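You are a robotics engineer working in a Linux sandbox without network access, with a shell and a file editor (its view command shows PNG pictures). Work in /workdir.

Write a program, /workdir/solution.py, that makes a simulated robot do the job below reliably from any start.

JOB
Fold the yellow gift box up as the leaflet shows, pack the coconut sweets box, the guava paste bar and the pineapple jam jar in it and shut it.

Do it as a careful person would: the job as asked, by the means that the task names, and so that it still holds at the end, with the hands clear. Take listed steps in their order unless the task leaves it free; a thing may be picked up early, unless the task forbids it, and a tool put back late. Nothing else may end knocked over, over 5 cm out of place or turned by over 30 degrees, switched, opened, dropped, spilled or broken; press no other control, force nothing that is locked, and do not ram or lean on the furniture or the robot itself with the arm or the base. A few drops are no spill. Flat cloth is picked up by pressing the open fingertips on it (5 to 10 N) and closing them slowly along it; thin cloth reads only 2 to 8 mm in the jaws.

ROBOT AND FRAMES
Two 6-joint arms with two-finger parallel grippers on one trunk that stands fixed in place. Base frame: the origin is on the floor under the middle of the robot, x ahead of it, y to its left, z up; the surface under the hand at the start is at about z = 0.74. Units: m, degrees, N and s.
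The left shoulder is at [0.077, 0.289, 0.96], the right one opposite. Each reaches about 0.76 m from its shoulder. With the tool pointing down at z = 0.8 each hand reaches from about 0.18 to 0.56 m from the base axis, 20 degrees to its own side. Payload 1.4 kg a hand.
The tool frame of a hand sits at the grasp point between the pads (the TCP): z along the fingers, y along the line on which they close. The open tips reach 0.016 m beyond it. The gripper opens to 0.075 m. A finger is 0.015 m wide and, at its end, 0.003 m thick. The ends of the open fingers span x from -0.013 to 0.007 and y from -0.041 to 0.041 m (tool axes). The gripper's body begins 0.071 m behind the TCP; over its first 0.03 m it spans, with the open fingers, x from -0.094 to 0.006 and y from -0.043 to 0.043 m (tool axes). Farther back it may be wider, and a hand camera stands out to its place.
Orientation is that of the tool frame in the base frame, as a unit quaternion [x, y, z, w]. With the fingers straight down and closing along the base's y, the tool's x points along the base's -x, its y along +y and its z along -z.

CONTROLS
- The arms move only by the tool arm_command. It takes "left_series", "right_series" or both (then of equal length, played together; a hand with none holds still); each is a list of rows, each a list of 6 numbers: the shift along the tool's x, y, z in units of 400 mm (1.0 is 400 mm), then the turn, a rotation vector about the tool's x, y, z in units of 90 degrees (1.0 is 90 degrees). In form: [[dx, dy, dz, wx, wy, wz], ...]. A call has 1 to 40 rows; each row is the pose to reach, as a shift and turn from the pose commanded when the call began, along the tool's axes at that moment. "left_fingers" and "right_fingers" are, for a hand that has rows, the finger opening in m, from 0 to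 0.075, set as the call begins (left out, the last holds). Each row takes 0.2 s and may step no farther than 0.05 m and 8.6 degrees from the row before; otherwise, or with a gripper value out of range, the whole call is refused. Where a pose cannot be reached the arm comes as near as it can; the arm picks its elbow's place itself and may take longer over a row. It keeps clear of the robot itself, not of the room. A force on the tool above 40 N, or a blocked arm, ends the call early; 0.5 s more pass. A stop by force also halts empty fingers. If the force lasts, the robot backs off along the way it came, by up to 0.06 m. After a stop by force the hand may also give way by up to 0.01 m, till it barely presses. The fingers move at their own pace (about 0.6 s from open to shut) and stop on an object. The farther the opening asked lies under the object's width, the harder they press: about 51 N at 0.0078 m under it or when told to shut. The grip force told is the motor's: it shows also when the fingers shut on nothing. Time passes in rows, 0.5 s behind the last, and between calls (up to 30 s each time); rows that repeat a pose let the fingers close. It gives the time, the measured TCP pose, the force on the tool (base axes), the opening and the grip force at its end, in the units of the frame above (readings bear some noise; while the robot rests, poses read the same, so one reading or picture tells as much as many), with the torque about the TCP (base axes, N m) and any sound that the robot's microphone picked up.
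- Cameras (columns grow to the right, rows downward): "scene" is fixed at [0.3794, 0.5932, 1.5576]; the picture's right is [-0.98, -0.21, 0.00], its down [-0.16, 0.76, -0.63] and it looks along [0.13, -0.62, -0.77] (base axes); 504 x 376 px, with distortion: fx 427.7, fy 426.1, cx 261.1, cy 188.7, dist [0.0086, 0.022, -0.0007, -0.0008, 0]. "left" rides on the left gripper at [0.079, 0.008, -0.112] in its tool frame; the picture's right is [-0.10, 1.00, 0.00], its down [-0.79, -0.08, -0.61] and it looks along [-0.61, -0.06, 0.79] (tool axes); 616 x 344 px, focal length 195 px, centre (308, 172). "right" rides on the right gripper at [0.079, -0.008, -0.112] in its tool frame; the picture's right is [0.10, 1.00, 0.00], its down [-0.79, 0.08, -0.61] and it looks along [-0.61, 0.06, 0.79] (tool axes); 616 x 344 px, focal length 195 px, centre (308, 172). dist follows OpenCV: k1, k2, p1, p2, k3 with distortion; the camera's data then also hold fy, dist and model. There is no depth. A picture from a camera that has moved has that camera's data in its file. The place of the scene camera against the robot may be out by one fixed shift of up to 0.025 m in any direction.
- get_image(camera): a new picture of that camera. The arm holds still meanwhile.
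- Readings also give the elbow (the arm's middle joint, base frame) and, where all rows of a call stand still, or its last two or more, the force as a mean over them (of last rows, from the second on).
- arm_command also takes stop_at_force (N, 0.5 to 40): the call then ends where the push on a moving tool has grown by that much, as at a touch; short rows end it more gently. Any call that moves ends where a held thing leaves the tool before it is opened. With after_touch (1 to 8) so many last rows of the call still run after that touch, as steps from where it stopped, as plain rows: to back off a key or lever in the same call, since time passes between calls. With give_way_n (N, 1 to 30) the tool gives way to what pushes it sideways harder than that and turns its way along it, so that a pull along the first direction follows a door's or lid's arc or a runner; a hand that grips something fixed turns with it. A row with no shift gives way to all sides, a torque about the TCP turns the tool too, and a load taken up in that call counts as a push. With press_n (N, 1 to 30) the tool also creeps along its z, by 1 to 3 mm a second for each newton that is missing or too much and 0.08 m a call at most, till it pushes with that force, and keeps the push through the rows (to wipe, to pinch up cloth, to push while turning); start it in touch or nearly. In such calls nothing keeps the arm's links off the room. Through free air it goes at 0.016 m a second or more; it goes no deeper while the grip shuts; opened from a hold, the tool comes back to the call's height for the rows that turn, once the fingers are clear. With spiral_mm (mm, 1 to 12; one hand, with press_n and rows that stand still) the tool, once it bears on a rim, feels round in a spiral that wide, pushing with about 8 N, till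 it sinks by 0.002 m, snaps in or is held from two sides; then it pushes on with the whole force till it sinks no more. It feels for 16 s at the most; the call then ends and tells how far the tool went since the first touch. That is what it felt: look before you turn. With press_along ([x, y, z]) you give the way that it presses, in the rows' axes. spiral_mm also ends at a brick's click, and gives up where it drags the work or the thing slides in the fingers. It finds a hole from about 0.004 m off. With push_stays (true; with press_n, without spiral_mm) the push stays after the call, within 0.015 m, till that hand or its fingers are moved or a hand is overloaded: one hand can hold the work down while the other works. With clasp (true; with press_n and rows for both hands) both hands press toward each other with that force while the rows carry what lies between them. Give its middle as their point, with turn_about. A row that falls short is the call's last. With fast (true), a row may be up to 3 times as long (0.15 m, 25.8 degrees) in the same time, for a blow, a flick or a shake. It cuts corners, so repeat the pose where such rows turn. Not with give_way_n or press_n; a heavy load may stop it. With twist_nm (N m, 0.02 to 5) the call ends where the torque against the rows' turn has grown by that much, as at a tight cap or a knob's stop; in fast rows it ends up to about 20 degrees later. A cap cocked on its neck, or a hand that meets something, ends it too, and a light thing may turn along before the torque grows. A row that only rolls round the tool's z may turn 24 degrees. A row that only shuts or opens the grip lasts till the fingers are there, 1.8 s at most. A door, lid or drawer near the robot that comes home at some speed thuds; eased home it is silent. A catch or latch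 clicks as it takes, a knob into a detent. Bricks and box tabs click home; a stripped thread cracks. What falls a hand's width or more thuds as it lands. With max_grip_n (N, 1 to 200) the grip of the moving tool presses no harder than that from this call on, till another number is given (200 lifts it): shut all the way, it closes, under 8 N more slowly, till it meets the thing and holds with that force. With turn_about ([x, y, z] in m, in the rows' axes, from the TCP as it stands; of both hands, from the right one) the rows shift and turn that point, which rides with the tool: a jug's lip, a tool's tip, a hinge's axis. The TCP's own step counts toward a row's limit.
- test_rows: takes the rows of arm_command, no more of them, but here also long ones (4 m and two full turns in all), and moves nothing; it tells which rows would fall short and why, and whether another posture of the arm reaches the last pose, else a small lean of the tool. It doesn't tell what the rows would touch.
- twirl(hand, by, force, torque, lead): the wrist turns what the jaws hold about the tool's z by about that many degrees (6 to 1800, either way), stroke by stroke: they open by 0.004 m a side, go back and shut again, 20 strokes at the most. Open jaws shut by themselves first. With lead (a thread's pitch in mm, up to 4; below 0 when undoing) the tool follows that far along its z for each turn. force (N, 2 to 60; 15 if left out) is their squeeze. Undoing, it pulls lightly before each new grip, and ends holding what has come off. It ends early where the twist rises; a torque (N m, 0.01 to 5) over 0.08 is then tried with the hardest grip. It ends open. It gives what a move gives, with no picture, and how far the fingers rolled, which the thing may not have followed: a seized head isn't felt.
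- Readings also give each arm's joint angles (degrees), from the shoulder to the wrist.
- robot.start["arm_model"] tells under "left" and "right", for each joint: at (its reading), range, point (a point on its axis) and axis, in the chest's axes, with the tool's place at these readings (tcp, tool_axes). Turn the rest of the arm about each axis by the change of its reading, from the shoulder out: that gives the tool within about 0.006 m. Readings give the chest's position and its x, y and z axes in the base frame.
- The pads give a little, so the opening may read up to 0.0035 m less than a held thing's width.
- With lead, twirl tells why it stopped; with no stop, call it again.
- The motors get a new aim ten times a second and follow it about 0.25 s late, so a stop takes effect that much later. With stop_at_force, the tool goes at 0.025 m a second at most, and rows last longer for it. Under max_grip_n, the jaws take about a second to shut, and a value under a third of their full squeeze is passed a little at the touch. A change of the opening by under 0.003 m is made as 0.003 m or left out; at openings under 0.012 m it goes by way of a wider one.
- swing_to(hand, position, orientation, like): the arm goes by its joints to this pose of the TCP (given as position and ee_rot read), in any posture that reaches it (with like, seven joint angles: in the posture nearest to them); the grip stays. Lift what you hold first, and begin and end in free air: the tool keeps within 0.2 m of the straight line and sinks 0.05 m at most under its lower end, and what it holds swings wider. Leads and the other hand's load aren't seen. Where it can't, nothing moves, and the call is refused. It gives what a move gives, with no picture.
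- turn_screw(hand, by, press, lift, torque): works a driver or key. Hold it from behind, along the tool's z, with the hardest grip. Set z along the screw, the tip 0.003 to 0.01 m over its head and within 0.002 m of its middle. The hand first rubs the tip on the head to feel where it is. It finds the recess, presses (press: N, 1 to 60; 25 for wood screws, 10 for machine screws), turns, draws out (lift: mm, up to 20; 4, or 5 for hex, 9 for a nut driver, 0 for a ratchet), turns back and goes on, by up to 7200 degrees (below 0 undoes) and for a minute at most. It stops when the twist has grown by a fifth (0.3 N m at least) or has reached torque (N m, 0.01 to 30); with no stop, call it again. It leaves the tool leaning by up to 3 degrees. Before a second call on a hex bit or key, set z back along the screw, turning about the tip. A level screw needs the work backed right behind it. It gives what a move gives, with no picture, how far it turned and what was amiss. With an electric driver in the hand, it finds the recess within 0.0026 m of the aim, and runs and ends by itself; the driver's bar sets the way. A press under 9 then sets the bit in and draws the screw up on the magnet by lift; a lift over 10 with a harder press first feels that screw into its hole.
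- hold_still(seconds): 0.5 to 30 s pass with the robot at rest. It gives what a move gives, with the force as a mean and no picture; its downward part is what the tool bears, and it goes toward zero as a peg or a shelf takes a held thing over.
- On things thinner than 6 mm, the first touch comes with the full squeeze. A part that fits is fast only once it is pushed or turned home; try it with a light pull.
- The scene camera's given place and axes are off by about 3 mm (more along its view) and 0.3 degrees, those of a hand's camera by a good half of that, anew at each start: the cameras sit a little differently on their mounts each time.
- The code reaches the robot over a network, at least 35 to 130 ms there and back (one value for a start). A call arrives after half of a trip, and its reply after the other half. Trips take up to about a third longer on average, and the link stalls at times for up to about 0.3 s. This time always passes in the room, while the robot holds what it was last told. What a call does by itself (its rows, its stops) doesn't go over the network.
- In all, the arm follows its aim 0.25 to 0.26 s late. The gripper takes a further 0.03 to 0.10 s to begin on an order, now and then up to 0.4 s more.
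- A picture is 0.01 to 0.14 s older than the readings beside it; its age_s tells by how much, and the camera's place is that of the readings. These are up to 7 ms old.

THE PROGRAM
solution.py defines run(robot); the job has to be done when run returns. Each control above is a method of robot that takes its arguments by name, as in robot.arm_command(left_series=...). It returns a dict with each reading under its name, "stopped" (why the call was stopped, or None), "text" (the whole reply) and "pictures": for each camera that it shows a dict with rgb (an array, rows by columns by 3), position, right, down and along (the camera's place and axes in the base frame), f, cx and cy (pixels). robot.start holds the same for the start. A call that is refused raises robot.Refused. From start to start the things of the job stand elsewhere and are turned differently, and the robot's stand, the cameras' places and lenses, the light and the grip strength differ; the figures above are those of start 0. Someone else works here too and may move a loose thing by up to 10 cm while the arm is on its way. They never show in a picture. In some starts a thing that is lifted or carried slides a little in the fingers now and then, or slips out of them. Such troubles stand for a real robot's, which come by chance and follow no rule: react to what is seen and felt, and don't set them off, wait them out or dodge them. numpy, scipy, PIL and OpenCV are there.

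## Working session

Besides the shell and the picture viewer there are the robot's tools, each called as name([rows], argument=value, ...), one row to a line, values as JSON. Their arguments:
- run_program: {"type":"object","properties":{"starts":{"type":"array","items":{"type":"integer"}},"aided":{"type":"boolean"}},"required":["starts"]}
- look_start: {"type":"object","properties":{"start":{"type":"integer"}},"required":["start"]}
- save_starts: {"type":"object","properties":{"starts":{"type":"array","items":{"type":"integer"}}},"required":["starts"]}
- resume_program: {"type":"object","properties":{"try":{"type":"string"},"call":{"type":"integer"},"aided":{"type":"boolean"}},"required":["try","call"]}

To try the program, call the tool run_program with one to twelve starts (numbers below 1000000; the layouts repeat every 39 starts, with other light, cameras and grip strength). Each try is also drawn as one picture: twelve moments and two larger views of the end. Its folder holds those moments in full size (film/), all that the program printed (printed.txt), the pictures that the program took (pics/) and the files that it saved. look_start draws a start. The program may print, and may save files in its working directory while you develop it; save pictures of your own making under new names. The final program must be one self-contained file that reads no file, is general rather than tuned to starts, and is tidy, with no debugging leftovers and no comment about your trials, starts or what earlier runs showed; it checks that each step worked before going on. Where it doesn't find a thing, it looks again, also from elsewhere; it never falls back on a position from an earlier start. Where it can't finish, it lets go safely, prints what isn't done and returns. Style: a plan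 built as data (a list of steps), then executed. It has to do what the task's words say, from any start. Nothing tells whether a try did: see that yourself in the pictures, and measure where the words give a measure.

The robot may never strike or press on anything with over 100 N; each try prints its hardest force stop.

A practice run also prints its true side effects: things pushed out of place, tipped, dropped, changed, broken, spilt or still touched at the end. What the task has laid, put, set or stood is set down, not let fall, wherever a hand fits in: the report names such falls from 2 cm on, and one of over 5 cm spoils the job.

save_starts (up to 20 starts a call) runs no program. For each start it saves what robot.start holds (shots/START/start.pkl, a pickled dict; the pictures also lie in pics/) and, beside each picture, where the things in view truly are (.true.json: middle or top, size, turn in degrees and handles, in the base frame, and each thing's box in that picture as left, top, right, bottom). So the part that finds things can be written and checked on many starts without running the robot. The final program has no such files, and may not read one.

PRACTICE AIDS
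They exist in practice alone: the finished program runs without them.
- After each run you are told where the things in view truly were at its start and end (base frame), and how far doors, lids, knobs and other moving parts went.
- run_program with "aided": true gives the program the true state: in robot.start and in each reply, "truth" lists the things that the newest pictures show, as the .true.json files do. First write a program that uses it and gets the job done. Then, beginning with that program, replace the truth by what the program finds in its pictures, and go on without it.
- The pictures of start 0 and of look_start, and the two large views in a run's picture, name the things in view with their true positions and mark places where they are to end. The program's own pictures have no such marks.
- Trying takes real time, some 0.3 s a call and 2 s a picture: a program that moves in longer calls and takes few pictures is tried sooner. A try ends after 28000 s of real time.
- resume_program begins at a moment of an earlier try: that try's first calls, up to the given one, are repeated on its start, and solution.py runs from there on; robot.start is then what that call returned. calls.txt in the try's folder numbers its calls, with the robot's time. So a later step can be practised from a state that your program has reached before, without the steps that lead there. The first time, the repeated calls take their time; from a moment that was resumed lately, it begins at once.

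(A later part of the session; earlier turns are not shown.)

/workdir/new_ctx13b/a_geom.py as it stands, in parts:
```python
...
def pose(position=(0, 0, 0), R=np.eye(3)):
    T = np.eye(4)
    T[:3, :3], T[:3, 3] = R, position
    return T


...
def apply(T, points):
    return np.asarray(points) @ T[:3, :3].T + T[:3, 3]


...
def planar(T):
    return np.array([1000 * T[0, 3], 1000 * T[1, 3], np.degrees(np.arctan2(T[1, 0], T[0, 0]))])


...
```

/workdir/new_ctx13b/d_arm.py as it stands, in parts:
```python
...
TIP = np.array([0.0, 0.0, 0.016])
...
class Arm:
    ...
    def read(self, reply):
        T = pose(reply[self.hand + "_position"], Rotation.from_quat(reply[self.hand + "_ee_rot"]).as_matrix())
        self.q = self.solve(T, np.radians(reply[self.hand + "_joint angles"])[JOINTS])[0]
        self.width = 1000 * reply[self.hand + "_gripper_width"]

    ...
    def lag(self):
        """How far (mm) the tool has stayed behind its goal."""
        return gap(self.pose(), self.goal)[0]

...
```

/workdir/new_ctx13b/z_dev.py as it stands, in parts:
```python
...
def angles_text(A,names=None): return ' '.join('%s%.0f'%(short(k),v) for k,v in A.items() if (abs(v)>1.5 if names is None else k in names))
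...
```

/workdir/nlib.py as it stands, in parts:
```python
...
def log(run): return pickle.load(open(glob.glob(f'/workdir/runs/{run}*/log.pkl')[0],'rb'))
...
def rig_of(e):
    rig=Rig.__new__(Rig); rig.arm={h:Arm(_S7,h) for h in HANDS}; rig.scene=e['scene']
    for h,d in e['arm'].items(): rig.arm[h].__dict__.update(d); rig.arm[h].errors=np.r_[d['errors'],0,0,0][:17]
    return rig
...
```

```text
truly, at the start (base frame, m): yellow gift box middle [0.411, 0.068, 0.741], turned -86.0 degrees; coconut sweets box middle [0.607, -0.214, 0.765], turned -85.0 degrees; yellow gift box inside top [0.415, 0.068, 0.743], turned -86.0 degrees; guava paste bar middle [0.522, -0.217, 0.762], turned -85.0 degrees; pineapple jam jar middle [0.44, -0.219, 0.769], turned -88.0 degrees; yellow gift box front wall middle [0.329, 0.062, 0.741], turned to 0.0 degrees (shut 90.0, open 0.0); yellow gift box left front ear middle [0.322, 0.181, 0.741], turned to -0.0 degrees (shut 90.0, open 0.0); yellow gift box right front ear middle [0.339, -0.057, 0.741], turned to -0.0 degrees (shut 90.0, open 0.0); yellow gift box left outer wall middle [0.402, 0.192, 0.741], turned to -0.0 degrees (shut 90.0, open 0.0); yellow gift box right outer wall middle [0.419, -0.056, 0.741], turned to -0.0 degrees (shut 90.0, open 0.0); yellow gift box left wall top middle [0.4, 0.22, 0.741], turned to 0.0 degrees (shut 90.0, open 0.0); yellow gift box back wall middle [0.493, 0.074, 0.741], turned to -0.0 degrees (shut 90.0, open 0.0); yellow gift box right inner wall middle [0.423, -0.113, 0.741], turned to 0.0 degrees (shut 90.0, open 0.0); yellow gift box right wall top middle [0.421, -0.085, 0.741], turned to 0.0 degrees (shut 90.0, open 0.0); yellow gift box left inner wall middle [0.398, 0.249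, 0.741], turned to 0.0 degrees (shut 90.0, open 0.0); yellow gift box left back ear middle [0.483, 0.193, 0.741], turned to 0.0 degrees (shut 90.0, open 0.0)
truly, at the end (base frame, m): yellow gift box left wall top middle [0.337, 0.196, 0.793], turned to 82.6 degrees (shut 90.0, open 0.0); yellow gift box left outer wall middle [0.335, 0.199, 0.767], turned to 89.5 degrees (shut 90.0, open 0.0); yellow gift box left lid wing middle [0.342, 0.19, 0.772], turned to 88.8 degrees (shut 90.0, open 0.0); yellow gift box left inner wall middle [0.34, 0.194, 0.768], turned to 96.5 degrees (shut 90.0, open 0.0); sweets board middle [0.522, -0.217, 0.745], turned -88.0 degrees; yellow gift box lid middle [0.405, 0.129, 0.79], turned to 90.7 degrees (shut 90.0, open 0.0); yellow gift box back wall middle [0.444, 0.168, 0.767], turned to 91.4 degrees (shut 90.0, open 0.0); yellow gift box tuck flap middle [0.367, 0.091, 0.766], turned to 90.3 degrees (shut 90.0, open 0.0); yellow gift box front wall middle [0.364, 0.089, 0.767], turned to 89.1 degrees (shut 90.0, open 0.0); yellow gift box right wall top middle [0.472, 0.062, 0.793], turned to 82.1 degrees (shut 90.0, open 0.0); yellow gift box right lid wing middle [0.465, 0.068, 0.772], turned to 93.4 degrees (shut 90.0, open 0.0); yellow gift box right outer wall middle [0.474, 0.059, 0.767], turned to 89.5 degrees (shut 90.0, open 0.0); yellow gift box right inner wall middle [0.469, 0.064, 0.768], turned to 97.0 degrees (shut 90.0, open 0.0)
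truly, parts that move: yellow gift box front wall turns from 90 (shut) to 0 (open) degrees: 0 at the start, 0 to 94.5 on the way, 89.1 at the end; yellow gift box left front ear turns from 90 (shut) to 0 (open) degrees: -0 at the start, -0 to 155 on the way, 89.5 at the end; yellow gift box right front ear turns from 90 (shut) to 0 (open) degrees: -0 at the start, -0 to 156.3 on the way, 89.5 at the end; yellow gift box left outer wall turns from 90 (shut) to 0 (open) degrees: -0 at the start, -0 to 90.5 on the way, 89.5 at the end; yellow gift box right outer wall turns from 90 (shut) to 0 (open) degrees: -0 at the start, -0.5 to 90.5 on the way, 89.5 at the end; yellow gift box left wall top turns from 90 (shut) to 0 (open) degrees: 0 at the start, 0 to 98.4 on the way, 82.6 at the end; yellow gift box back wall turns from 90 (shut) to 0 (open) degrees: -0 at the start, -0 to 146.9 on the way, 91.4 at the end; yellow gift box right inner wall turns from 90 (shut) to 0 (open) degrees: 0 at the start, 0 to 108.8 on the way, 97 at the end
END 629 974.3 lid est 100.1

start 245: the program ran to its end; ended at 1053 s after 644 calls; force stops 0; side effects: none; picture: runs/105_start245/film.png
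truly, at the start (base frame, m): yellow gift box middle [0.458, 0.094, 0.741], turned -80.0 degrees; coconut sweets box middle [0.603, -0.145, 0.765], turned -55.0 degrees; yellow gift box inside top [0.462, 0.095, 0.743], turned -80.0 degrees; guava paste bar middle [0.531, -0.19, 0.762], turned -55.0 degrees; pineapple jam jar middle [0.462, -0.234, 0.769], turned -58.0 degrees; yellow gift box front wall middle [0.378, 0.08, 0.741], turned to 0.0 degrees (shut 90.0, open 0.0); yellow gift box left front ear middle [0.358, 0.197, 0.741], turned to -0.0 degrees (shut 90.0, open 0.0); yellow gift box right front ear middle [0.399, -0.038, 0.741], turned to -0.0 degrees (shut 90.0, open 0.0); yellow gift box right inner wall middle [0.49, -0.085, 0.741], turned to 0.0 degrees (shut 90.0, open 0.0); yellow gift box left outer wall middle [0.436, 0.216, 0.741], turned to -0.0 degrees (shut 90.0, open 0.0); sweets board middle [0.531, -0.19, 0.745], turned -58.0 degrees; yellow gift box right wall top middle [0.485, -0.057, 0.741], turned to 0.0 degrees (shut 90.0, open 0.0); yellow gift box left wall top middle [0.431, 0.244, 0.741], turned to 0.0 degrees (shut 90.0, open 0.0); yellow gift box right outer wall middle [0.48, -0.028, 0.741], turned to -0.0 degrees (shut 90.0, open 0.0); yellow gift box left inner wall middle [0.426, 0.272, 0.741], turned to 0.0 degrees (shut 90.0, open 0.0); yellow gift box back wall middle [0.539, 0.108, 0.741], turned to -0.0 degrees (shut 90.0, open 0.0)
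truly, at the end (base frame, m): yellow gift box left wall top middle [0.35, 0.187, 0.793], turned to 80.3 degrees (shut 90.0, open 0.0); yellow gift box left outer wall middle [0.347, 0.19, 0.767], turned to 89.5 degrees (shut 90.0, open 0.0); yellow gift box left inner wall middle [0.352, 0.185, 0.769], turned to 98.8 degrees (shut 90.0, open 0.0); sweets board middle [0.531, -0.19, 0.745], turned -58.0 degrees; yellow gift box lid middle [0.417, 0.12, 0.79], turned to 91.0 degrees (shut 90.0, open 0.0); yellow gift box back wall middle [0.456, 0.159, 0.767], turned to 91.3 degrees (shut 90.0, open 0.0); yellow gift box front wall middle [0.376, 0.08, 0.767], turned to 89.2 degrees (shut 90.0, open 0.0); yellow gift box right wall top middle [0.483, 0.052, 0.793], turned to 80.6 degrees (shut 90.0, open 0.0); yellow gift box right outer wall middle [0.486, 0.049, 0.767], turned to 89.5 degrees (shut 90.0, open 0.0); yellow gift box right inner wall middle [0.481, 0.054, 0.769], turned to 98.5 degrees (shut 90.0, open 0.0)
truly, parts that move: yellow gift box front wall turns from 90 (shut) to 0 (open) degrees: 0 at the start, 0 to 95.3 on the way, 89.2 at the end; yellow gift box left front ear turns from 90 (shut) to 0 (open) degrees: -0 at the start, -0 to 159.3 on the way, 89.5 at the end; yellow gift box right front ear turns from 90 (shut) to 0 (open) degrees: -0 at the start, -0 to 150.6 on the way, 89.5 at the end; yellow gift box right inner wall turns from 90 (shut) to 0 (open) degrees: 0 at the start, 0 to 111.7 on the way, 98.5 at the end; yellow gift box left outer wall turns from 90 (shut) to 0 (open) degrees: -0 at the start, -0 to 90.5 on the way, 89.5 at the end; yellow gift box right wall top turns from 90 (shut) to 0 (open) degrees: 0 at the start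, 0 to 98.6 on the way, 80.6 at the end; yellow gift box left wall top turns from 90 (shut) to 0 (open) degrees: 0 at the start, 0 to 98.6 on the way, 80.3 at the end; yellow gift box right outer wall turns from 90 (shut) to 0 (open) degrees: -0 at the start, -0.5 to 90.5 on the way, 89.5 at the end
pack the guava paste bar: the move was stopped: stopped in row 5 (right hand): the held thing left the tool; the commanded pose is now the measured one
14 FAIL n446 t714  
END 644 1052.8 lid est 103.5

start 246: the program ran to its end; ended at 1019 s after 660 calls; force stops 0; side effects: none; picture: runs/105_start246/film.png
truly, at the start (base frame, m): yellow gift box middle [0.461, 0.097, 0.741], turned -100.0 degrees; coconut sweets box middle [0.585, -0.217, 0.765], turned -87.0 degrees; yellow gift box inside top [0.465, 0.097, 0.743], turned -100.0 degrees; guava paste bar middle [0.5, -0.216, 0.762], turned -87.0 degrees; pineapple jam jar middle [0.418, -0.216, 0.769], turned -90.0 degrees; yellow gift box front wall middle [0.381, 0.112, 0.741], turned to 0.0 degrees (shut 90.0, open 0.0); yellow gift box right front ear middle [0.36, -0.006, 0.741], turned to -0.0 degrees (shut 90.0, open 0.0); yellow gift box left front ear middle [0.403, 0.23, 0.741], turned to -0.0 degrees (shut 90.0, open 0.0); sweets board middle [0.5, -0.216, 0.745], turned -90.0 degrees; yellow gift box right inner wall middle [0.429, -0.081, 0.741], turned to 0.0 degrees (shut 90.0, open 0.0); yellow gift box right outer wall middle [0.439, -0.025, 0.741], turned to -0.0 degrees (shut 90.0, open 0.0); yellow gift box right wall top middle [0.434, -0.053, 0.741], turned to 0.0 degrees (shut 90.0, open 0.0); yellow gift box left outer wall middle [0.483, 0.219, 0.741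], turned to -0.0 degrees (shut 90.0, open 0.0); yellow gift box left wall top middle [0.489, 0.248, 0.741], turned to 0.0 degrees (shut 90.0, open 0.0); yellow gift box back wall middle [0.542, 0.083, 0.741], turned to -0.0 degrees (shut 90.0, open 0.0); yellow gift box left inner wall middle [0.494, 0.276, 0.741], turned to 0.0 degrees (shut 90.0, open 0.0)
truly, at the end (base frame, m): yellow gift box left wall top middle [0.35, 0.191, 0.793], turned to 82.1 degrees (shut 90.0, open 0.0); yellow gift box left outer wall middle [0.347, 0.193, 0.767], turned to 89.5 degrees (shut 90.0, open 0.0); yellow gift box left inner wall middle [0.352, 0.188, 0.768], turned to 97.0 degrees (shut 90.0, open 0.0); sweets board middle [0.5, -0.216, 0.745], turned -90.0 degrees; yellow gift box lid middle [0.418, 0.125, 0.79], turned to 90.8 degrees (shut 90.0, open 0.0); yellow gift box back wall middle [0.457, 0.165, 0.767], turned to 91.3 degrees (shut 90.0, open 0.0); yellow gift box tuck flap middle [0.381, 0.086, 0.766], turned to 89.6 degrees (shut 90.0, open 0.0); yellow gift box front wall middle [0.378, 0.084, 0.767], turned to 89.2 degrees (shut 90.0, open 0.0); yellow gift box right wall top middle [0.486, 0.058, 0.793], turned to 81.4 degrees (shut 90.0, open 0.0); yellow gift box right outer wall middle [0.489, 0.056, 0.767], turned to 89.5 degrees (shut 90.0, open 0.0); yellow gift box right inner wall middle [0.483, 0.061, 0.768], turned to 97.7 degrees (shut 90.0, open 0.0)
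truly, parts that move: yellow gift box front wall turns from 90 (shut) to 0 (open) degrees: 0 at the start, 0 to 96.6 on the way, 89.2 at the end; yellow gift box right front ear turns from 90 (shut) to 0 (open) degrees: -0 at the start, -0 to 158.1 on the way, 89.5 at the end; yellow gift box left front ear turns from 90 (shut) to 0 (open) degrees: -0 at the start, -0 to 159.5 on the way, 89.5 at the end; yellow gift box right inner wall turns from 90 (shut) to 0 (open) degrees: 0 at the start, 0 to 111.6 on the way, 97.7 at the end; yellow gift box right outer wall turns from 90 (shut) to 0 (open) degrees: -0 at the start, -0.7 to 90.5 on the way, 89.5 at the end; yellow gift box right wall top turns from 90 (shut) to 0 (open) degrees: 0 at the start, 0 to 98.9 on the way, 81.4 at the end; yellow gift box left outer wall turns from 90 (shut) to 0 (open) degrees: -0 at the start, -0 to 90.5 on the way, 89.5 at the end; yellow gift box left wall top turns from 90 (shut) to 0 (open) degrees: 0 at the start, 0 to 98.8 on the way, 82.1 at the end
fold the left wing in: the left wing crease stands at only 58 degrees
END 660 1018.5 lid est 99.5

start 247: the program ran to its end; ended at 1008 s after 630 calls; force stops 0; side effects: none; picture: runs/105_start247/film.png
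truly, at the start (base frame, m): yellow gift box middle [0.427, 0.156, 0.741], turned -65.0 degrees; coconut sweets box middle [0.594, -0.186, 0.765], turned -81.0 degrees; yellow gift box inside top [0.431, 0.158, 0.743], turned -65.0 degrees; guava paste bar middle [0.51, -0.194, 0.762], turned -81.0 degrees; pineapple jam jar middle [0.428, -0.202, 0.769], turned -84.0 degrees; yellow gift box front wall middle [0.353, 0.122, 0.741], turned to 0.0 degrees (shut 90.0, open 0.0); sweets board middle [0.51, -0.194, 0.745], turned -84.0 degrees; yellow gift box left front ear middle [0.304, 0.231, 0.741], turned to -0.0 degrees (shut 90.0, open 0.0); yellow gift box right front ear middle [0.404, 0.014, 0.741], turned to -0.0 degrees (shut 90.0, open 0.0); yellow gift box left outer wall middle [0.376, 0.269, 0.741], turned to -0.0 degrees (shut 90.0, open 0.0); yellow gift box left wall top middle [0.364, 0.295, 0.741], turned to 0.0 degrees (shut 90.0, open 0.0); yellow gift box right outer wall middle [0.479, 0.043, 0.741], turned to -0.0 degrees (shut 90.0, open 0.0); yellow gift box left inner wall middle [0.352, 0.321, 0.741], turned to 0.0 degrees (shut 90.0, open 0.0); yellow gift box back wall middle [0.502, 0.19, 0.741], turned to -0.0 degrees (shut 90.0, open 0.0); yellow gift box right wall top middle [0.491, 0.017, 0.741], turned to 0.0 degrees (shut 90.0, open 0.0); yellow gift box right inner wall middle [0.503, -0.009, 0.741], turned to 0.0 degrees (shut 90.0, open 0.0)
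truly, at the end (base frame, m): yellow gift box left wall top middle [0.342, 0.193, 0.793], turned to 81.3 degrees (shut 90.0, open 0.0); yellow gift box left outer wall middle [0.339, 0.196, 0.767], turned to 89.5 degrees (shut 90.0, open 0.0); yellow gift box left inner wall middle [0.344, 0.19, 0.769], turned to 97.8 degrees (shut 90.0, open 0.0); sweets board middle [0.51, -0.194, 0.745], turned -84.0 degrees; yellow gift box lid middle [0.408, 0.125, 0.791], turned to 90.6 degrees (shut 90.0, open 0.0); yellow gift box back wall middle [0.448, 0.164, 0.767], turned to 91.4 degrees (shut 90.0, open 0.0); yellow gift box front wall middle [0.367, 0.085, 0.767], turned to 89.0 degrees (shut 90.0, open 0.0); yellow gift box right wall top middle [0.474, 0.056, 0.793], turned to 80.4 degrees (shut 90.0, open 0.0); yellow gift box right outer wall middle [0.476, 0.054, 0.767], turned to 89.5 degrees (shut 90.0, open 0.0); yellow gift box right inner wall middle [0.471, 0.059, 0.769], turned to 98.7 degrees (shut 90.0, open 0.0)
truly, parts that move: yellow gift box front wall turns from 90 (shut) to 0 (open) degrees: 0 at the start, 0 to 95.5 on the way, 89 at the end; yellow gift box left front ear turns from 90 (shut) to 0 (open) degrees: -0 at the start, -0 to 160.7 on the way, 89.5 at the end; yellow gift box right front ear turns from 90 (shut) to 0 (open) degrees: -0 at the start, -0 to 152.4 on the way, 89.5 at the end; yellow gift box left outer wall turns from 90 (shut) to 0 (open) degrees: -0 at the start, -0 to 90.6 on the way, 89.5 at the end; yellow gift box left wall top turns from 90 (shut) to 0 (open) degrees: 0 at the start, 0 to 98 on the way, 81.3 at the end; yellow gift box right outer wall turns from 90 (shut) to 0 (open) degrees: -0 at the start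, -1 to 90.5 on the way, 89.5 at the end; yellow gift box left inner wall turns from 90 (shut) to 0 (open) degrees: 0 at the start, 0 to 111.4 on the way, 97.8 at the end; yellow gift box back wall turns from 90 (shut) to 0 (open) degrees: -0 at the start, -0.1 to 148.2 on the way, 91.4 at the end
END 630 1007.6 lid est 88.0

start 248: the program ran to its end; ended at 984 s after 657 calls; force stops 0; side effects: none; picture: runs/105_start248/film.png
truly, at the start (base frame, m): yellow gift box middle [0.486, 0.063, 0.741], turned -61.0 degrees; coconut sweets box middle [0.615, -0.253, 0.765], turned -105.0 degrees; yellow gift box inside top [0.49, 0.065, 0.743], turned -61.0 degrees; guava paste bar middle [0.534, -0.227, 0.762], turned -105.0 degrees; pineapple jam jar middle [0.456, -0.202, 0.769], turned -108.0 degrees; yellow gift box left front ear middle [0.358, 0.129, 0.741], turned to -0.0 degrees (shut 90.0, open 0.0); yellow gift box front wall middle [0.415, 0.023, 0.741], turned to 0.0 degrees (shut 90.0, open 0.0); yellow gift box left outer wall middle [0.427, 0.171, 0.741], turned to -0.0 degrees (shut 90.0, open 0.0); yellow gift box left wall top middle [0.413, 0.197, 0.741], turned to 0.0 degrees (shut 90.0, open 0.0); yellow gift box left inner wall middle [0.399, 0.221, 0.741], turned to 0.0 degrees (shut 90.0, open 0.0); yellow gift box right front ear middle [0.473, -0.081, 0.741], turned to -0.0 degrees (shut 90.0, open 0.0); yellow gift box left back ear middle [0.5, 0.206, 0.741], turned to 0.0 degrees (shut 90.0, open 0.0); sweets board middle [0.534, -0.227, 0.745], turned -108.0 degrees; yellow gift box back wall middle [0.558, 0.102, 0.741], turned to -0.0 degrees (shut 90.0, open 0.0); yellow gift box right outer wall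 middle [0.546, -0.046, 0.741], turned to -0.0 degrees (shut 90.0, open 0.0); yellow gift box right wall top middle [0.56, -0.071, 0.741], turned to 0.0 degrees (shut 90.0, open 0.0)
truly, at the end (base frame, m): yellow gift box left wall top middle [0.347, 0.187, 0.793], turned to 81.2 degrees (shut 90.0, open 0.0); yellow gift box left outer wall middle [0.344, 0.19, 0.767], turned to 89.5 degrees (shut 90.0, open 0.0); yellow gift box left lid wing middle [0.352, 0.181, 0.773], turned to 89.4 degrees (shut 90.0, open 0.0); yellow gift box left inner wall middle [0.349, 0.185, 0.769], turned to 97.9 degrees (shut 90.0, open 0.0); sweets board middle [0.534, -0.227, 0.745], turned -108.0 degrees; yellow gift box lid middle [0.413, 0.119, 0.791], turned to 90.2 degrees (shut 90.0, open 0.0); yellow gift box back wall middle [0.453, 0.158, 0.767], turned to 91.3 degrees (shut 90.0, open 0.0); yellow gift box tuck flap middle [0.374, 0.081, 0.767], turned to 90.0 degrees (shut 90.0, open 0.0); yellow gift box front wall middle [0.372, 0.079, 0.767], turned to 89.1 degrees (shut 90.0, open 0.0); yellow gift box right wall top middle [0.479, 0.051, 0.793], turned to 80.1 degrees (shut 90.0, open 0.0); yellow gift box right lid wing middle [0.473, 0.056, 0.773], turned to 89.7 degrees (shut 90.0, open 0.0); yellow gift box right outer wall middle [0.481, 0.048, 0.767], turned to 89.5 degrees (shut 90.0, open 0.0); yellow gift box right inner wall middle [0.476, 0.053, 0.769], turned to 99.0 degrees (shut 90.0, open 0.0)
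truly, parts that move: yellow gift box left front ear turns from 90 (shut) to 0 (open) degrees: -0 at the start, -0 to 157.2 on the way, 89.5 at the end; yellow gift box front wall turns from 90 (shut) to 0 (open) degrees: 0 at the start, 0 to 96.1 on the way, 89.1 at the end; yellow gift box left outer wall turns from 90 (shut) to 0 (open) degrees: -0 at the start, -0 to 90.6 on the way, 89.5 at the end; yellow gift box left wall top turns from 90 (shut) to 0 (open) degrees: 0 at the start, 0 to 98.5 on the way, 81.2 at the end; yellow gift box left inner wall turns from 90 (shut) to 0 (open) degrees: 0 at the start, 0 to 110.6 on the way, 97.9 at the end; yellow gift box right front ear turns from 90 (shut) to 0 (open) degrees: -0 at the start, -0 to 154 on the way, 89.5 at the end; yellow gift box left back ear turns from 90 (shut) to 0 (open) degrees: 0 at the start, -17.5 to 150.7 on the way, 89.5 at the end; yellow gift box back wall turns from 90 (shut) to 0 (open) degrees: -0 at the start, -0.2 to 143.9 on the way, 91.3 at the end
END 657 984.0 lid est 101.0

start 249: the program ran to its end; ended at 860 s after 552 calls; force stops 0; side effects: none; picture: runs/105_start249/film.png
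truly, at the start (base frame, m): yellow gift box middle [0.451, 0.163, 0.741], turned -60.0 degrees; coconut sweets box middle [0.578, -0.219, 0.765], turned -98.0 degrees; yellow gift box inside top [0.455, 0.165, 0.743], turned -60.0 degrees; guava paste bar middle [0.494, -0.202, 0.762], turned -98.0 degrees; pineapple jam jar middle [0.414, -0.186, 0.769], turned -101.0 degrees; yellow gift box front wall middle [0.38, 0.123, 0.741], turned to 0.0 degrees (shut 90.0, open 0.0); yellow gift box left front ear middle [0.322, 0.227, 0.741], turned to -0.0 degrees (shut 90.0, open 0.0); yellow gift box left outer wall middle [0.389, 0.271, 0.741], turned to -0.0 degrees (shut 90.0, open 0.0); yellow gift box left wall top middle [0.375, 0.296, 0.741], turned to 0.0 degrees (shut 90.0, open 0.0); yellow gift box left inner wall middle [0.361, 0.32, 0.741], turned to 0.0 degrees (shut 90.0, open 0.0); yellow gift box right front ear middle [0.441, 0.02, 0.741], turned to -0.0 degrees (shut 90.0, open 0.0); sweets board middle [0.494, -0.202, 0.745], turned -101.0 degrees; yellow gift box left back ear middle [0.461, 0.307, 0.741], turned to 0.0 degrees (shut 90.0, open 0.0); yellow gift box back wall middle [0.522, 0.204, 0.741], turned to -0.0 degrees (shut 90.0, open 0.0); yellow gift box right outer wall middle [0.513, 0.056, 0.741], turned to -0.0 degrees (shut 90.0, open 0.0); yellow gift box right wall top middle [0.527, 0.031, 0.741], turned to 0.0 degrees (shut 90.0, open 0.0)
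truly, at the end (base frame, m): yellow gift box middle [0.465, 0.148, 0.741], turned -85.0 degrees; coconut sweets box middle [0.578, -0.219, 0.765], turned -98.0 degrees; yellow gift box inside top [0.469, 0.148, 0.743], turned -85.0 degrees; guava paste bar middle [0.494, -0.202, 0.762], turned -98.0 degrees; pineapple jam jar middle [0.414, -0.186, 0.769], turned -101.0 degrees; yellow gift box left front ear middle [0.407, 0.239, 0.775], turned to 89.6 degrees (shut 90.0, open 0.0); yellow gift box left wall top middle [0.454, 0.278, 0.785], turned to 34.3 degrees (shut 90.0, open 0.0); yellow gift box left inner wall middle [0.456, 0.255, 0.798], turned to 72.4 degrees (shut 90.0, open 0.0); yellow gift box left lid wing middle [0.51, 0.252, 0.849], turned to 44.8 degrees (shut 90.0, open 0.0); yellow gift box left outer wall middle [0.455, 0.262, 0.762], turned to 51.5 degrees (shut 90.0, open 0.0); sweets board middle [0.494, -0.202, 0.745], turned -101.0 degrees; yellow gift box left back ear middle [0.492, 0.25, 0.769], turned to 80.4 degrees (shut 90.0, open 0.0); yellow gift box front wall middle [0.394, 0.142, 0.762], turned to 55.3 degrees (shut 90.0, open 0.0); yellow gift box tuck flap middle [0.536, 0.154, 0.924], turned to 0.4 degrees (shut 90.0, open 0.0); yellow gift box lid middle [0.532, 0.154, 0.847], turned to 4.7 degrees (shut 90.0, open 0.0); yellow gift box right inner wall middle [0.48, -0.032, 0.742], turned to 0.3 degrees (shut 90.0, open 0.0)
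truly, parts that move: yellow gift box front wall turns from 90 (shut) to 0 (open) degrees: 0 at the start, 0 to 95.6 on the way, 55.3 at the end; yellow gift box left front ear turns from 90 (shut) to 0 (open) degrees: -0 at the start, -0 to 156.5 on the way, 89.6 at the end; yellow gift box left outer wall turns from 90 (shut) to 0 (open) degrees: -0 at the start, -0 to 91.1 on the way, 51.5 at the end; yellow gift box left wall top turns from 90 (shut) to 0 (open) degrees: 0 at the start, -0.9 to 61 on the way, 34.3 at the end; yellow gift box left inner wall turns from 90 (shut) to 0 (open) degrees: 0 at the start, -2.4 to 123.3 on the way, 72.4 at the end; yellow gift box right front ear turns from 90 (shut) to 0 (open) degrees: -0 at the start, -0 to 156.3 on the way, 90.8 at the end; yellow gift box left back ear turns from 90 (shut) to 0 (open) degrees: 0 at the start, -28.3 to 131.9 on the way, 80.4 at the end; yellow gift box back wall turns from 90 (shut) to 0 (open) degrees: -0 at the start, -0.3 to 148.2 on the way, 82 at the end
lock the left wall: the wall sprang back
10 FAIL n360 t566  
lock the left wall: the wall sprang back
10 FAIL n454 t712  
lock the left wall: the wall sprang back
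10 FAIL n552 t859

start 250: the program ran to its end; ended at 1035 s after 642 calls; force stops 0; side effects: none; picture: runs/105_start250/film.png
truly, at the start (base frame, m): yellow gift box middle [0.446, 0.136, 0.741], turned -96.0 degrees; coconut sweets box middle [0.603, -0.176, 0.765], turned -56.0 degrees; yellow gift box inside top [0.45, 0.135, 0.743], turned -96.0 degrees; guava paste bar middle [0.531, -0.22, 0.762], turned -56.0 degrees; pineapple jam jar middle [0.461, -0.263, 0.769], turned -59.0 degrees; yellow gift box right inner wall middle [0.426, -0.044, 0.741], turned to 0.0 degrees (shut 90.0, open 0.0); sweets board middle [0.531, -0.22, 0.745], turned -59.0 degrees; yellow gift box right wall top middle [0.43, -0.016, 0.741], turned to 0.0 degrees (shut 90.0, open 0.0); yellow gift box right front ear middle [0.353, 0.026, 0.741], turned to -0.0 degrees (shut 90.0, open 0.0); yellow gift box front wall middle [0.365, 0.145, 0.741], turned to 0.0 degrees (shut 90.0, open 0.0); yellow gift box right outer wall middle [0.433, 0.012, 0.741], turned to -0.0 degrees (shut 90.0, open 0.0); yellow gift box right back ear middle [0.513, 0.008, 0.741], turned to 0.0 degrees (shut 90.0, open 0.0); yellow gift box left front ear middle [0.379, 0.263, 0.741], turned to -0.0 degrees (shut 90.0, open 0.0); yellow gift box back wall middle [0.528, 0.127, 0.741], turned to -0.0 degrees (shut 90.0, open 0.0); yellow gift box right lid wing middle [0.598, 0.013, 0.741], turned to 0.0 degrees (shut 90.0, open 0.0); yellow gift box left outer wall middle [0.459, 0.259, 0.741], turned to -0.0 degrees (shut 90.0, open 0.0)
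truly, at the end (base frame, m): yellow gift box left wall top middle [0.351, 0.198, 0.793], turned to 80.8 degrees (shut 90.0, open 0.0); yellow gift box left outer wall middle [0.348, 0.2, 0.767], turned to 89.5 degrees (shut 90.0, open 0.0); yellow gift box left inner wall middle [0.353, 0.195, 0.769], turned to 98.3 degrees (shut 90.0, open 0.0); sweets board middle [0.531, -0.22, 0.745], turned -59.0 degrees; yellow gift box lid middle [0.417, 0.13, 0.79], turned to 91.1 degrees (shut 90.0, open 0.0); yellow gift box back wall middle [0.457, 0.169, 0.767], turned to 91.3 degrees (shut 90.0, open 0.0); yellow gift box front wall middle [0.376, 0.09, 0.767], turned to 89.1 degrees (shut 90.0, open 0.0); yellow gift box right wall top middle [0.483, 0.061, 0.793], turned to 80.7 degrees (shut 90.0, open 0.0); yellow gift box right outer wall middle [0.485, 0.059, 0.767], turned to 89.5 degrees (shut 90.0, open 0.0); yellow gift box right inner wall middle [0.481, 0.064, 0.769], turned to 98.3 degrees (shut 90.0, open 0.0)
truly, parts that move: yellow gift box right inner wall turns from 90 (shut) to 0 (open) degrees: 0 at the start, 0 to 108.4 on the way, 98.3 at the end; yellow gift box right wall top turns from 90 (shut) to 0 (open) degrees: 0 at the start, 0 to 99.2 on the way, 80.7 at the end; yellow gift box right front ear turns from 90 (shut) to 0 (open) degrees: -0 at the start, -0 to 157.6 on the way, 89.5 at the end; yellow gift box front wall turns from 90 (shut) to 0 (open) degrees: 0 at the start, 0 to 96 on the way, 89.1 at the end; yellow gift box right outer wall turns from 90 (shut) to 0 (open) degrees: -0 at the start, -0.5 to 90.5 on the way, 89.5 at the end; yellow gift box right back ear turns from 90 (shut) to 0 (open) degrees: 0 at the start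, -28.8 to 154 on the way, 89.5 at the end; yellow gift box left front ear turns from 90 (shut) to 0 (open) degrees: -0 at the start, -0 to 160.9 on the way, 89.5 at the end; yellow gift box back wall turns from 90 (shut) to 0 (open) degrees: -0 at the start, -0 to 148.3 on the way, 91.3 at the end
pack the guava paste bar: the move was stopped: stopped in row 5 (right hand): the held thing left the tool; the commanded pose is now the measured one
14 FAIL n444 t702  
END 642 1034.2 lid est 93.0

start 251: the program ran to its end; ended at 989 s after 656 calls; force stops 0; side effects: none; picture: runs/105_start251/film.png
truly, at the start (base frame, m): yellow gift box middle [0.416, 0.129, 0.741], turned -75.0 degrees; coconut sweets box middle [0.608, -0.208, 0.765], turned -94.0 degrees; yellow gift box inside top [0.419, 0.13, 0.743], turned -75.0 degrees; guava paste bar middle [0.524, -0.198, 0.762], turned -94.0 degrees; pineapple jam jar middle [0.442, -0.187, 0.769], turned -97.0 degrees; yellow gift box front wall middle [0.337, 0.107, 0.741], turned to 0.0 degrees (shut 90.0, open 0.0); yellow gift box right front ear middle [0.369, -0.008, 0.741], turned to -0.0 degrees (shut 90.0, open 0.0); yellow gift box left front ear middle [0.306, 0.222, 0.741], turned to -0.0 degrees (shut 90.0, open 0.0); yellow gift box right outer wall middle [0.448, 0.009, 0.741], turned to -0.0 degrees (shut 90.0, open 0.0); yellow gift box left outer wall middle [0.383, 0.248, 0.741], turned to -0.0 degrees (shut 90.0, open 0.0); yellow gift box right wall top middle [0.456, -0.019, 0.741], turned to 0.0 degrees (shut 90.0, open 0.0); yellow gift box back wall middle [0.495, 0.15, 0.741], turned to -0.0 degrees (shut 90.0, open 0.0); yellow gift box right inner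 wall middle [0.464, -0.046, 0.741], turned to 0.0 degrees (shut 90.0, open 0.0); yellow gift box left wall top middle [0.375, 0.276, 0.741], turned to 0.0 degrees (shut 90.0, open 0.0); yellow gift box right back ear middle [0.525, 0.035, 0.741], turned to 0.0 degrees (shut 90.0, open 0.0); yellow gift box left inner wall middle [0.368, 0.303, 0.741], turned to 0.0 degrees (shut 90.0, open 0.0)
truly, at the end (base frame, m): yellow gift box left wall top middle [0.355, 0.197, 0.793], turned to 83.4 degrees (shut 90.0, open 0.0); yellow gift box left outer wall middle [0.352, 0.199, 0.767], turned to 89.5 degrees (shut 90.0, open 0.0); yellow gift box left inner wall middle [0.357, 0.194, 0.768], turned to 95.8 degrees (shut 90.0, open 0.0); sweets board middle [0.524, -0.198, 0.745], turned -97.0 degrees; yellow gift box lid middle [0.421, 0.128, 0.79], turned to 91.0 degrees (shut 90.0, open 0.0); yellow gift box back wall middle [0.461, 0.167, 0.767], turned to 91.4 degrees (shut 90.0, open 0.0); yellow gift box front wall middle [0.379, 0.089, 0.767], turned to 89.1 degrees (shut 90.0, open 0.0); yellow gift box right wall top middle [0.486, 0.059, 0.793], turned to 80.9 degrees (shut 90.0, open 0.0); yellow gift box right outer wall middle [0.488, 0.057, 0.767], turned to 89.5 degrees (shut 90.0, open 0.0); yellow gift box right inner wall middle [0.483, 0.062, 0.769], turned to 98.2 degrees (shut 90.0, open 0.0)
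truly, parts that move: yellow gift box front wall turns from 90 (shut) to 0 (open) degrees: 0 at the start, 0 to 94.9 on the way, 89.1 at the end; yellow gift box right front ear turns from 90 (shut) to 0 (open) degrees: -0 at the start, -0 to 155.4 on the way, 89.5 at the end; yellow gift box left front ear turns from 90 (shut) to 0 (open) degrees: -0 at the start, -0 to 158.2 on the way, 89.5 at the end; yellow gift box right outer wall turns from 90 (shut) to 0 (open) degrees: -0 at the start, -1.1 to 90.5 on the way, 89.5 at the end; yellow gift box left outer wall turns from 90 (shut) to 0 (open) degrees: -0 at the start, -0 to 90.5 on the way, 89.5 at the end; yellow gift box right wall top turns from 90 (shut) to 0 (open) degrees: 0 at the start, 0 to 98.5 on the way, 80.9 at the end; yellow gift box back wall turns from 90 (shut) to 0 (open) degrees: -0 at the start, -0.1 to 149.3 on the way, 91.4 at the end; yellow gift box right inner wall turns from 90 (shut) to 0 (open) degrees: 0 at the start, 0 to 105.3 on the way, 98.2 at the end
lock the left wall: the side wall is caught on its way
10 FAIL n318 t482  
END 656 988.9 lid est 100.4

start 252: the program ran to its end; ended at 941 s after 614 calls; force stops 0; side effects: none; picture: runs/105_start252/film.png
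truly, at the start (base frame, m): yellow gift box middle [0.401, 0.148, 0.741], turned -86.0 degrees; coconut sweets box middle [0.559, -0.246, 0.765], turned -106.0 degrees; yellow gift box inside top [0.405, 0.148, 0.743], turned -86.0 degrees; guava paste bar middle [0.478, -0.218, 0.762], turned -106.0 degrees; pineapple jam jar middle [0.401, -0.191, 0.769], turned -109.0 degrees; yellow gift box front wall middle [0.32, 0.142, 0.741], turned to -0.0 degrees (shut 90.0, open 0.0); yellow gift box right front ear middle [0.329, 0.023, 0.741], turned to -0.0 degrees (shut 90.0, open 0.0); yellow gift box right outer wall middle [0.41, 0.024, 0.741], turned to -0.0 degrees (shut 90.0, open 0.0); yellow gift box left front ear middle [0.313, 0.261, 0.741], turned to -0.0 degrees (shut 90.0, open 0.0); yellow gift box right inner wall middle [0.414, -0.033, 0.741], turned to 0.0 degrees (shut 90.0, open 0.0); yellow gift box right wall top middle [0.412, -0.005, 0.741], turned to 0.0 degrees (shut 90.0, open 0.0); yellow gift box left outer wall middle [0.393, 0.271, 0.741], turned to 0.0 degrees (shut 90.0, open 0.0); yellow gift box back wall middle [0.483, 0.154, 0.741], turned to -0.0 degrees (shut 90.0, open 0.0); sweets board middle [0.478, -0.218, 0.745], turned -109.0 degrees; yellow gift box left wall top middle [0.391, 0.3, 0.741], turned to 0.0 degrees (shut 90.0, open 0.0); yellow gift box right back ear middle [0.49, 0.034, 0.741], turned to 0.0 degrees (shut 90.0, open 0.0)
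truly, at the end (base frame, m): yellow gift box left wall top middle [0.352, 0.191, 0.793], turned to 80.3 degrees (shut 90.0, open 0.0); yellow gift box left outer wall middle [0.35, 0.193, 0.767], turned to 89.5 degrees (shut 90.0, open 0.0); yellow gift box left inner wall middle [0.355, 0.188, 0.769], turned to 98.8 degrees (shut 90.0, open 0.0); sweets board middle [0.478, -0.218, 0.745], turned -109.0 degrees; yellow gift box lid middle [0.418, 0.122, 0.79], turned to 91.0 degrees (shut 90.0, open 0.0); yellow gift box back wall middle [0.458, 0.16, 0.767], turned to 91.4 degrees (shut 90.0, open 0.0); yellow gift box front wall middle [0.377, 0.083, 0.767], turned to 89.1 degrees (shut 90.0, open 0.0); yellow gift box right wall top middle [0.483, 0.053, 0.793], turned to 80.3 degrees (shut 90.0, open 0.0); yellow gift box right outer wall middle [0.486, 0.05, 0.767], turned to 89.5 degrees (shut 90.0, open 0.0); yellow gift box right lid wing middle [0.478, 0.058, 0.772], turned to 88.8 degrees (shut 90.0, open 0.0); yellow gift box right inner wall middle [0.481, 0.056, 0.769], turned to 98.7 degrees (shut 90.0, open 0.0)
truly, parts that move: yellow gift box front wall turns from 90 (shut) to 0 (open) degrees: -0 at the start, -0 to 94.1 on the way, 89.1 at the end; yellow gift box right front ear turns from 90 (shut) to 0 (open) degrees: -0 at the start, -0 to 157.1 on the way, 89.5 at the end; yellow gift box right outer wall turns from 90 (shut) to 0 (open) degrees: -0 at the start, -0.6 to 90.5 on the way, 89.5 at the end; yellow gift box left front ear turns from 90 (shut) to 0 (open) degrees: -0 at the start, -0 to 160.1 on the way, 89.5 at the end; yellow gift box right inner wall turns from 90 (shut) to 0 (open) degrees: 0 at the start, 0 to 103.2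 on the way, 98.7 at the end; yellow gift box right wall top turns from 90 (shut) to 0 (open) degrees: 0 at the start, 0 to 99.6 on the way, 80.3 at the end; yellow gift box left outer wall turns from 90 (shut) to 0 (open) degrees: 0 at the start, 0 to 90.5 on the way, 89.5 at the end; yellow gift box back wall turns from 90 (shut) to 0 (open) degrees: -0 at the start, -0 to 148.5 on the way, 91.4 at the end
END 614 941.0 lid est 100.9
```

```bash
cd /workdir; cat runs/105_start249/detail.txt; cat > x7.py <<'E'
from nlib import *
L=log(sys.argv[1]); lo,hi=map(int,sys.argv[2:4]); h=sys.argv[4]; last=None
for e in L:
    if lo<=e['n']<=hi:
        w='%s:%d'%e['where'][-1] if e['where'] else ''
        A=angles_text(e['angle'],sys.argv[5].split(','))
        if A!=last: print('     ',A,planar(e['box']).round()); last=A
        if e['name']=='get_image':
            if e['kw']['camera']=='left': print(e['n'],w,'look')
            continue
        rig=rig_of(e); a=rig.arm[h]; a.read(e['r']); B=inv(e['box']); p=apply(B@a.pose(),TIP)*1000; g=apply(B@a.goal,TIP)*1000
        print(e['n'],'/'.join(x[0] for x in e['where'][::-1][1:]) or w,'tip',p.round().astype(int),'goal',g.round().astype(int),'lag %.0f w%.0f'%(a.lag(),a.width),(e['r']['stopped'] or '')[11:60])
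E
python3 x7.py 105_start249 235 335 left "front,back,lid,left back ear,left front ear,left outer,left wing"
```

```text
0 ok n41 t71  
1 ok n85 t134  
2 ok n108 t165  
3 ok n159 t263  
4 ok n180 t291  
5 ok n208 t333  
6 ok n224 t356  
7 ok n256 t408  
8 ok n272 t431  
9 ok n287 t453  
  ! 312 stopped in row 2 (left hand): the held thing left  [('lock_side', 1271)]
  ! 316 stopped in row 3 (left hand): the held thing left  [('lock_side', 1271)]
10 FAIL n360 t566  
10 FAIL n454 t712  
10 FAIL n552 t859  
      front70 back79 lid3 Lfe0 Lbe-12 Lo0 Lw0 [442. 210.   4.]
235 hold/pinch tip [-133  143  194] goal [-133  144  195] lag 2 w38 
236 hold/pinch/shut_on_card tip [-132  143  194] goal [-133  144  195] lag 2 w38 
237 hold/bend tip [-132  143  194] goal [-133  144  195] lag 2 w38 
      front88 back79 lid3 Lfe0 Lbe-12 Lo0 Lw0 [442. 210.   4.]
238 hold/carry tip [-132  144  194] goal [-133  144  195] lag 2 w38 
239 prepare:1537 look
      front88 back79 lid5 Lfe0 Lbe-12 Lo0 Lw0 [454. 162.   5.]
242 hold tip [-137  195  194] goal [-138  196  195] lag 2 w38 
243 sweep_flap/approach/travel tip [ 94 177  87] goal [ 93 178  87] lag 2 w0 
244 fold_flap:1126 look
      front88 back80 lid5 Lfe0 Lbe-12 Lo0 Lw0 [453. 160.   6.]
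247 sweep_flap tip [ 97 161  25] goal [103 163  25] lag 6 w0 
248 sweep_flap tip [ 79 131  15] goal [ 78 130  20] lag 5 w0 
249 sweep_flap tip [ 42 129  22] goal [ 40 125  27] lag 7 w0 
250 sweep_flap tip [21 94 26] goal [25 93 30] lag 5 w0 
251 sweep_flap tip [40 65 24] goal [44 63 26] lag 4 w0 
252 sweep_flap tip [41 65 24] goal [44 63 26] lag 4 w0 
253 sweep_flap tip [ 38 158  75] goal [ 37 156  77] lag 3 w0 
      front88 back80 lid5 Lfe0 Lbe88 Lo0 Lw0 [453. 160.   6.]
254 fold_flap:1126 look
      front88 back80 lid6 Lfe0 Lbe88 Lo0 Lw0 [460. 151.   3.]
257 hold/bend tip [ 23 169  75] goal [ 23 167  77] lag 3 w0 
258 hold tip [ 23 169  75] goal [ 23 167  77] lag 2 w0 
259 sweep_flap/approach/travel tip [-71 183  92] goal [-72 183  93] lag 1 w0 
260 fold_flap:1126 look
      front88 back80 lid5 Lfe0 Lbe88 Lo0 Lw0 [458. 151.   4.]
263 sweep_flap tip [-95 169  32] goal [-85 170  32] lag 9 w0 
264 sweep_flap tip [-68 134  22] goal [-67 133  23] lag 2 w0 
265 sweep_flap tip [-40 122  25] goal [-32 121  24] lag 8 w0 
266 sweep_flap tip [-21  92  24] goal [-21  90  25] lag 2 w0 
267 sweep_flap tip [-39  65  21] goal [-40  63  24] lag 4 w0 
268 sweep_flap tip [-39  64  20] goal [-40  63  24] lag 4 w0 
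269 sweep_flap tip [-32 157  74] goal [-34 156  74] lag 2 w0 
      front88 back80 lid5 Lfe88 Lbe88 Lo0 Lw0 [458. 151.   4.]
270 fold_flap:1126 look
      front88 back80 lid6 Lfe77 Lbe88 Lo0 Lw0 [457. 152.   4.]
273 hold/bend tip [-31 156  74] goal [-33 155  74] lag 1 w0 
274 hold tip [-31 156  74] goal [-33 155  74] lag 1 w0 
275 approach/travel tip [-18 232  67] goal [-15 233  70] lag 4 w0 
276 raise_side:1149 look
      front88 back79 lid7 Lfe77 Lbe88 Lo0 Lw0 [456. 152.   4.]
279 raise_side:1150 tip [-16 231  67] goal [-13 232  70] lag 4 w0 
280 raise_side:1151 tip [-18 223  11] goal [-15 223  12] lag 3 w0 
281 raise_side:1152 tip [-17 193   5] goal [-15 190   6] lag 4 w0 
282 raise_side:1153 tip [-12 196   4] goal [-15 190   6] lag 6 w0 
283 raise_side:1157 tip [-15  97  84] goal [-15  95  85] lag 2 w0 
284 raise_side:1158 tip [-16 180  38] goal [-15 178  40] lag 2 w0 
      front88 back79 lid7 Lfe77 Lbe88 Lo45 Lw0 [456. 152.   4.]
285 raise_side:1160 look
      front88 back78 lid7 Lfe77 Lbe88 Lo48 Lw0 [457. 152.   5.]
288 hold/bend tip [-11 181  38] goal [-11 180  40] lag 2 w0 
289 hold tip [-11 181  38] goal [-11 180  40] lag 2 w0 
290 square_back/nudge tip [100 105 105] goal [104 108 110] lag 6 w0 
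291 square_back/nudge tip [ 67 110 109] goal [ 64 108 110] lag 4 w0 
292 square_back/nudge tip [ 22 214 112] goal [ 20 215 110] lag 3 w0 
      front88 back86 lid7 Lfe77 Lbe88 Lo48 Lw0 [457. 152.   5.]
293 lock_side:1270 look
      front88 back82 lid7 Lfe77 Lbe88 Lo48 Lw0 [456. 155.   5.]
296 square_back/nudge tip [ 95 104 107] goal [ 97 108 110] lag 5 w0 
297 square_back/nudge tip [ 60 108 109] goal [ 57 108 110] lag 3 w0 
298 square_back/nudge tip [ 19 214 109] goal [ 20 215 110] lag 2 w0 
      front88 back86 lid7 Lfe77 Lbe88 Lo48 Lw0 [456. 155.   5.]
299 lock_side:1270 look
      front88 back85 lid7 Lfe77 Lbe88 Lo39 Lw0 [455. 155.   5.]
302 roll_straight/approach/travel tip [-16 195  41] goal [-15 197  43] lag 3 w0 
303 lock_side:1271 look
      front88 back84 lid7 Lfe77 Lbe88 Lo37 Lw0 [455. 154.   5.]
306 roll_straight tip [-16 140  71] goal [-15 139  74] lag 3 w0 
307 roll_straight tip [-15 129  74] goal [-15 121  77] lag 8 w12 
308 roll_straight tip [-14 109  73] goal [-15 102  75] lag 7 w24 
309 roll_straight tip [-13  99  65] goal [-15  95  66] lag 5 w35 
310 roll_straight tip [-14  90  54] goal [-15  90  54] lag 1 w46 
      front88 back84 lid7 Lfe77 Lbe88 Lo90 Lw0 [455. 154.   5.]
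311 roll_straight/shut_like_book tip [-14  87  43] goal [-15  86  42] lag 1 w49 
312 roll_straight/shut_like_book tip [-13  88  39] goal [-15  85  35] lag 6 w43 row 2 (left hand): the held thing left the tool; 
313 roll_straight/shut_like_book/resync tip [-13  88  40] goal [-15  85  35] lag 6 w43 
314 roll_straight/shut_like_book tip [-14  88  35] goal [-15  85  35] lag 4 w43 
315 roll_straight/shut_like_book tip [-12  87  34] goal [-15  85  30] lag 6 w39 
316 roll_straight/shut_like_book tip [-12  88  34] goal [-15  86  25] lag 10 w34 row 3 (left hand): the held thing left the tool; 
317 roll_straight/shut_like_book/resync tip [-12  89  35] goal [-15  86  25] lag 10 w34 
318 roll_straight/shut_like_book tip [-12  88  32] goal [-15  86  25] lag 8 w33 
319 roll_straight/shut_like_book tip [-12  89  33] goal [-15  89  20] lag 13 w29 
320 sink_tabs tip [-11  84  28] goal [-15  95   5] lag 25 w29 
321 sink_tabs tip [-11  85  28] goal [-15  95   5] lag 25 w29 
322 sink_tabs tip [-10  88  29] goal [-15  95  11] lag 20 w24 
323 sink_tabs/slide tip [-14  87  21] goal [-15  95   4] lag 19 w26 
324 sink_tabs/slide tip [-9 84 17] goal [-15  95   4] lag 17 w30 
325 sink_tabs/slide tip [-7 85 19] goal [-15  95   7] lag 17 w30 
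326 sink_tabs tip [-7 85 19] goal [-15  95  14] lag 13 w30 
327 sink_tabs tip [-7 87 18] goal [-15  95  14] lag 12 w27 
328 sink_tabs tip [-7 88 13] goal [-15  95   5] lag 13 w24 
329 sink_tabs tip [-8 89  9] goal [-15  95   5] lag 10 w21 
330 sink_tabs tip [-8 97 13] goal [-15  95  11] lag 7 w8 
331 sink_tabs/slide tip [-13  95   6] goal [-15  95   4] lag 3 w9 
332 sink_tabs/slide tip [-14  95   1] goal [-15  95   4] lag 4 w9 
333 sink_tabs/slide tip [-11  96   5] goal [-15  95   7] lag 5 w9 
334 sink_tabs tip [-14  93  12] goal [-15  95  14] lag 3 w18 
335 sink_tabs tip [-14  96  13] goal [-15  95  14] lag 2 w8 
```

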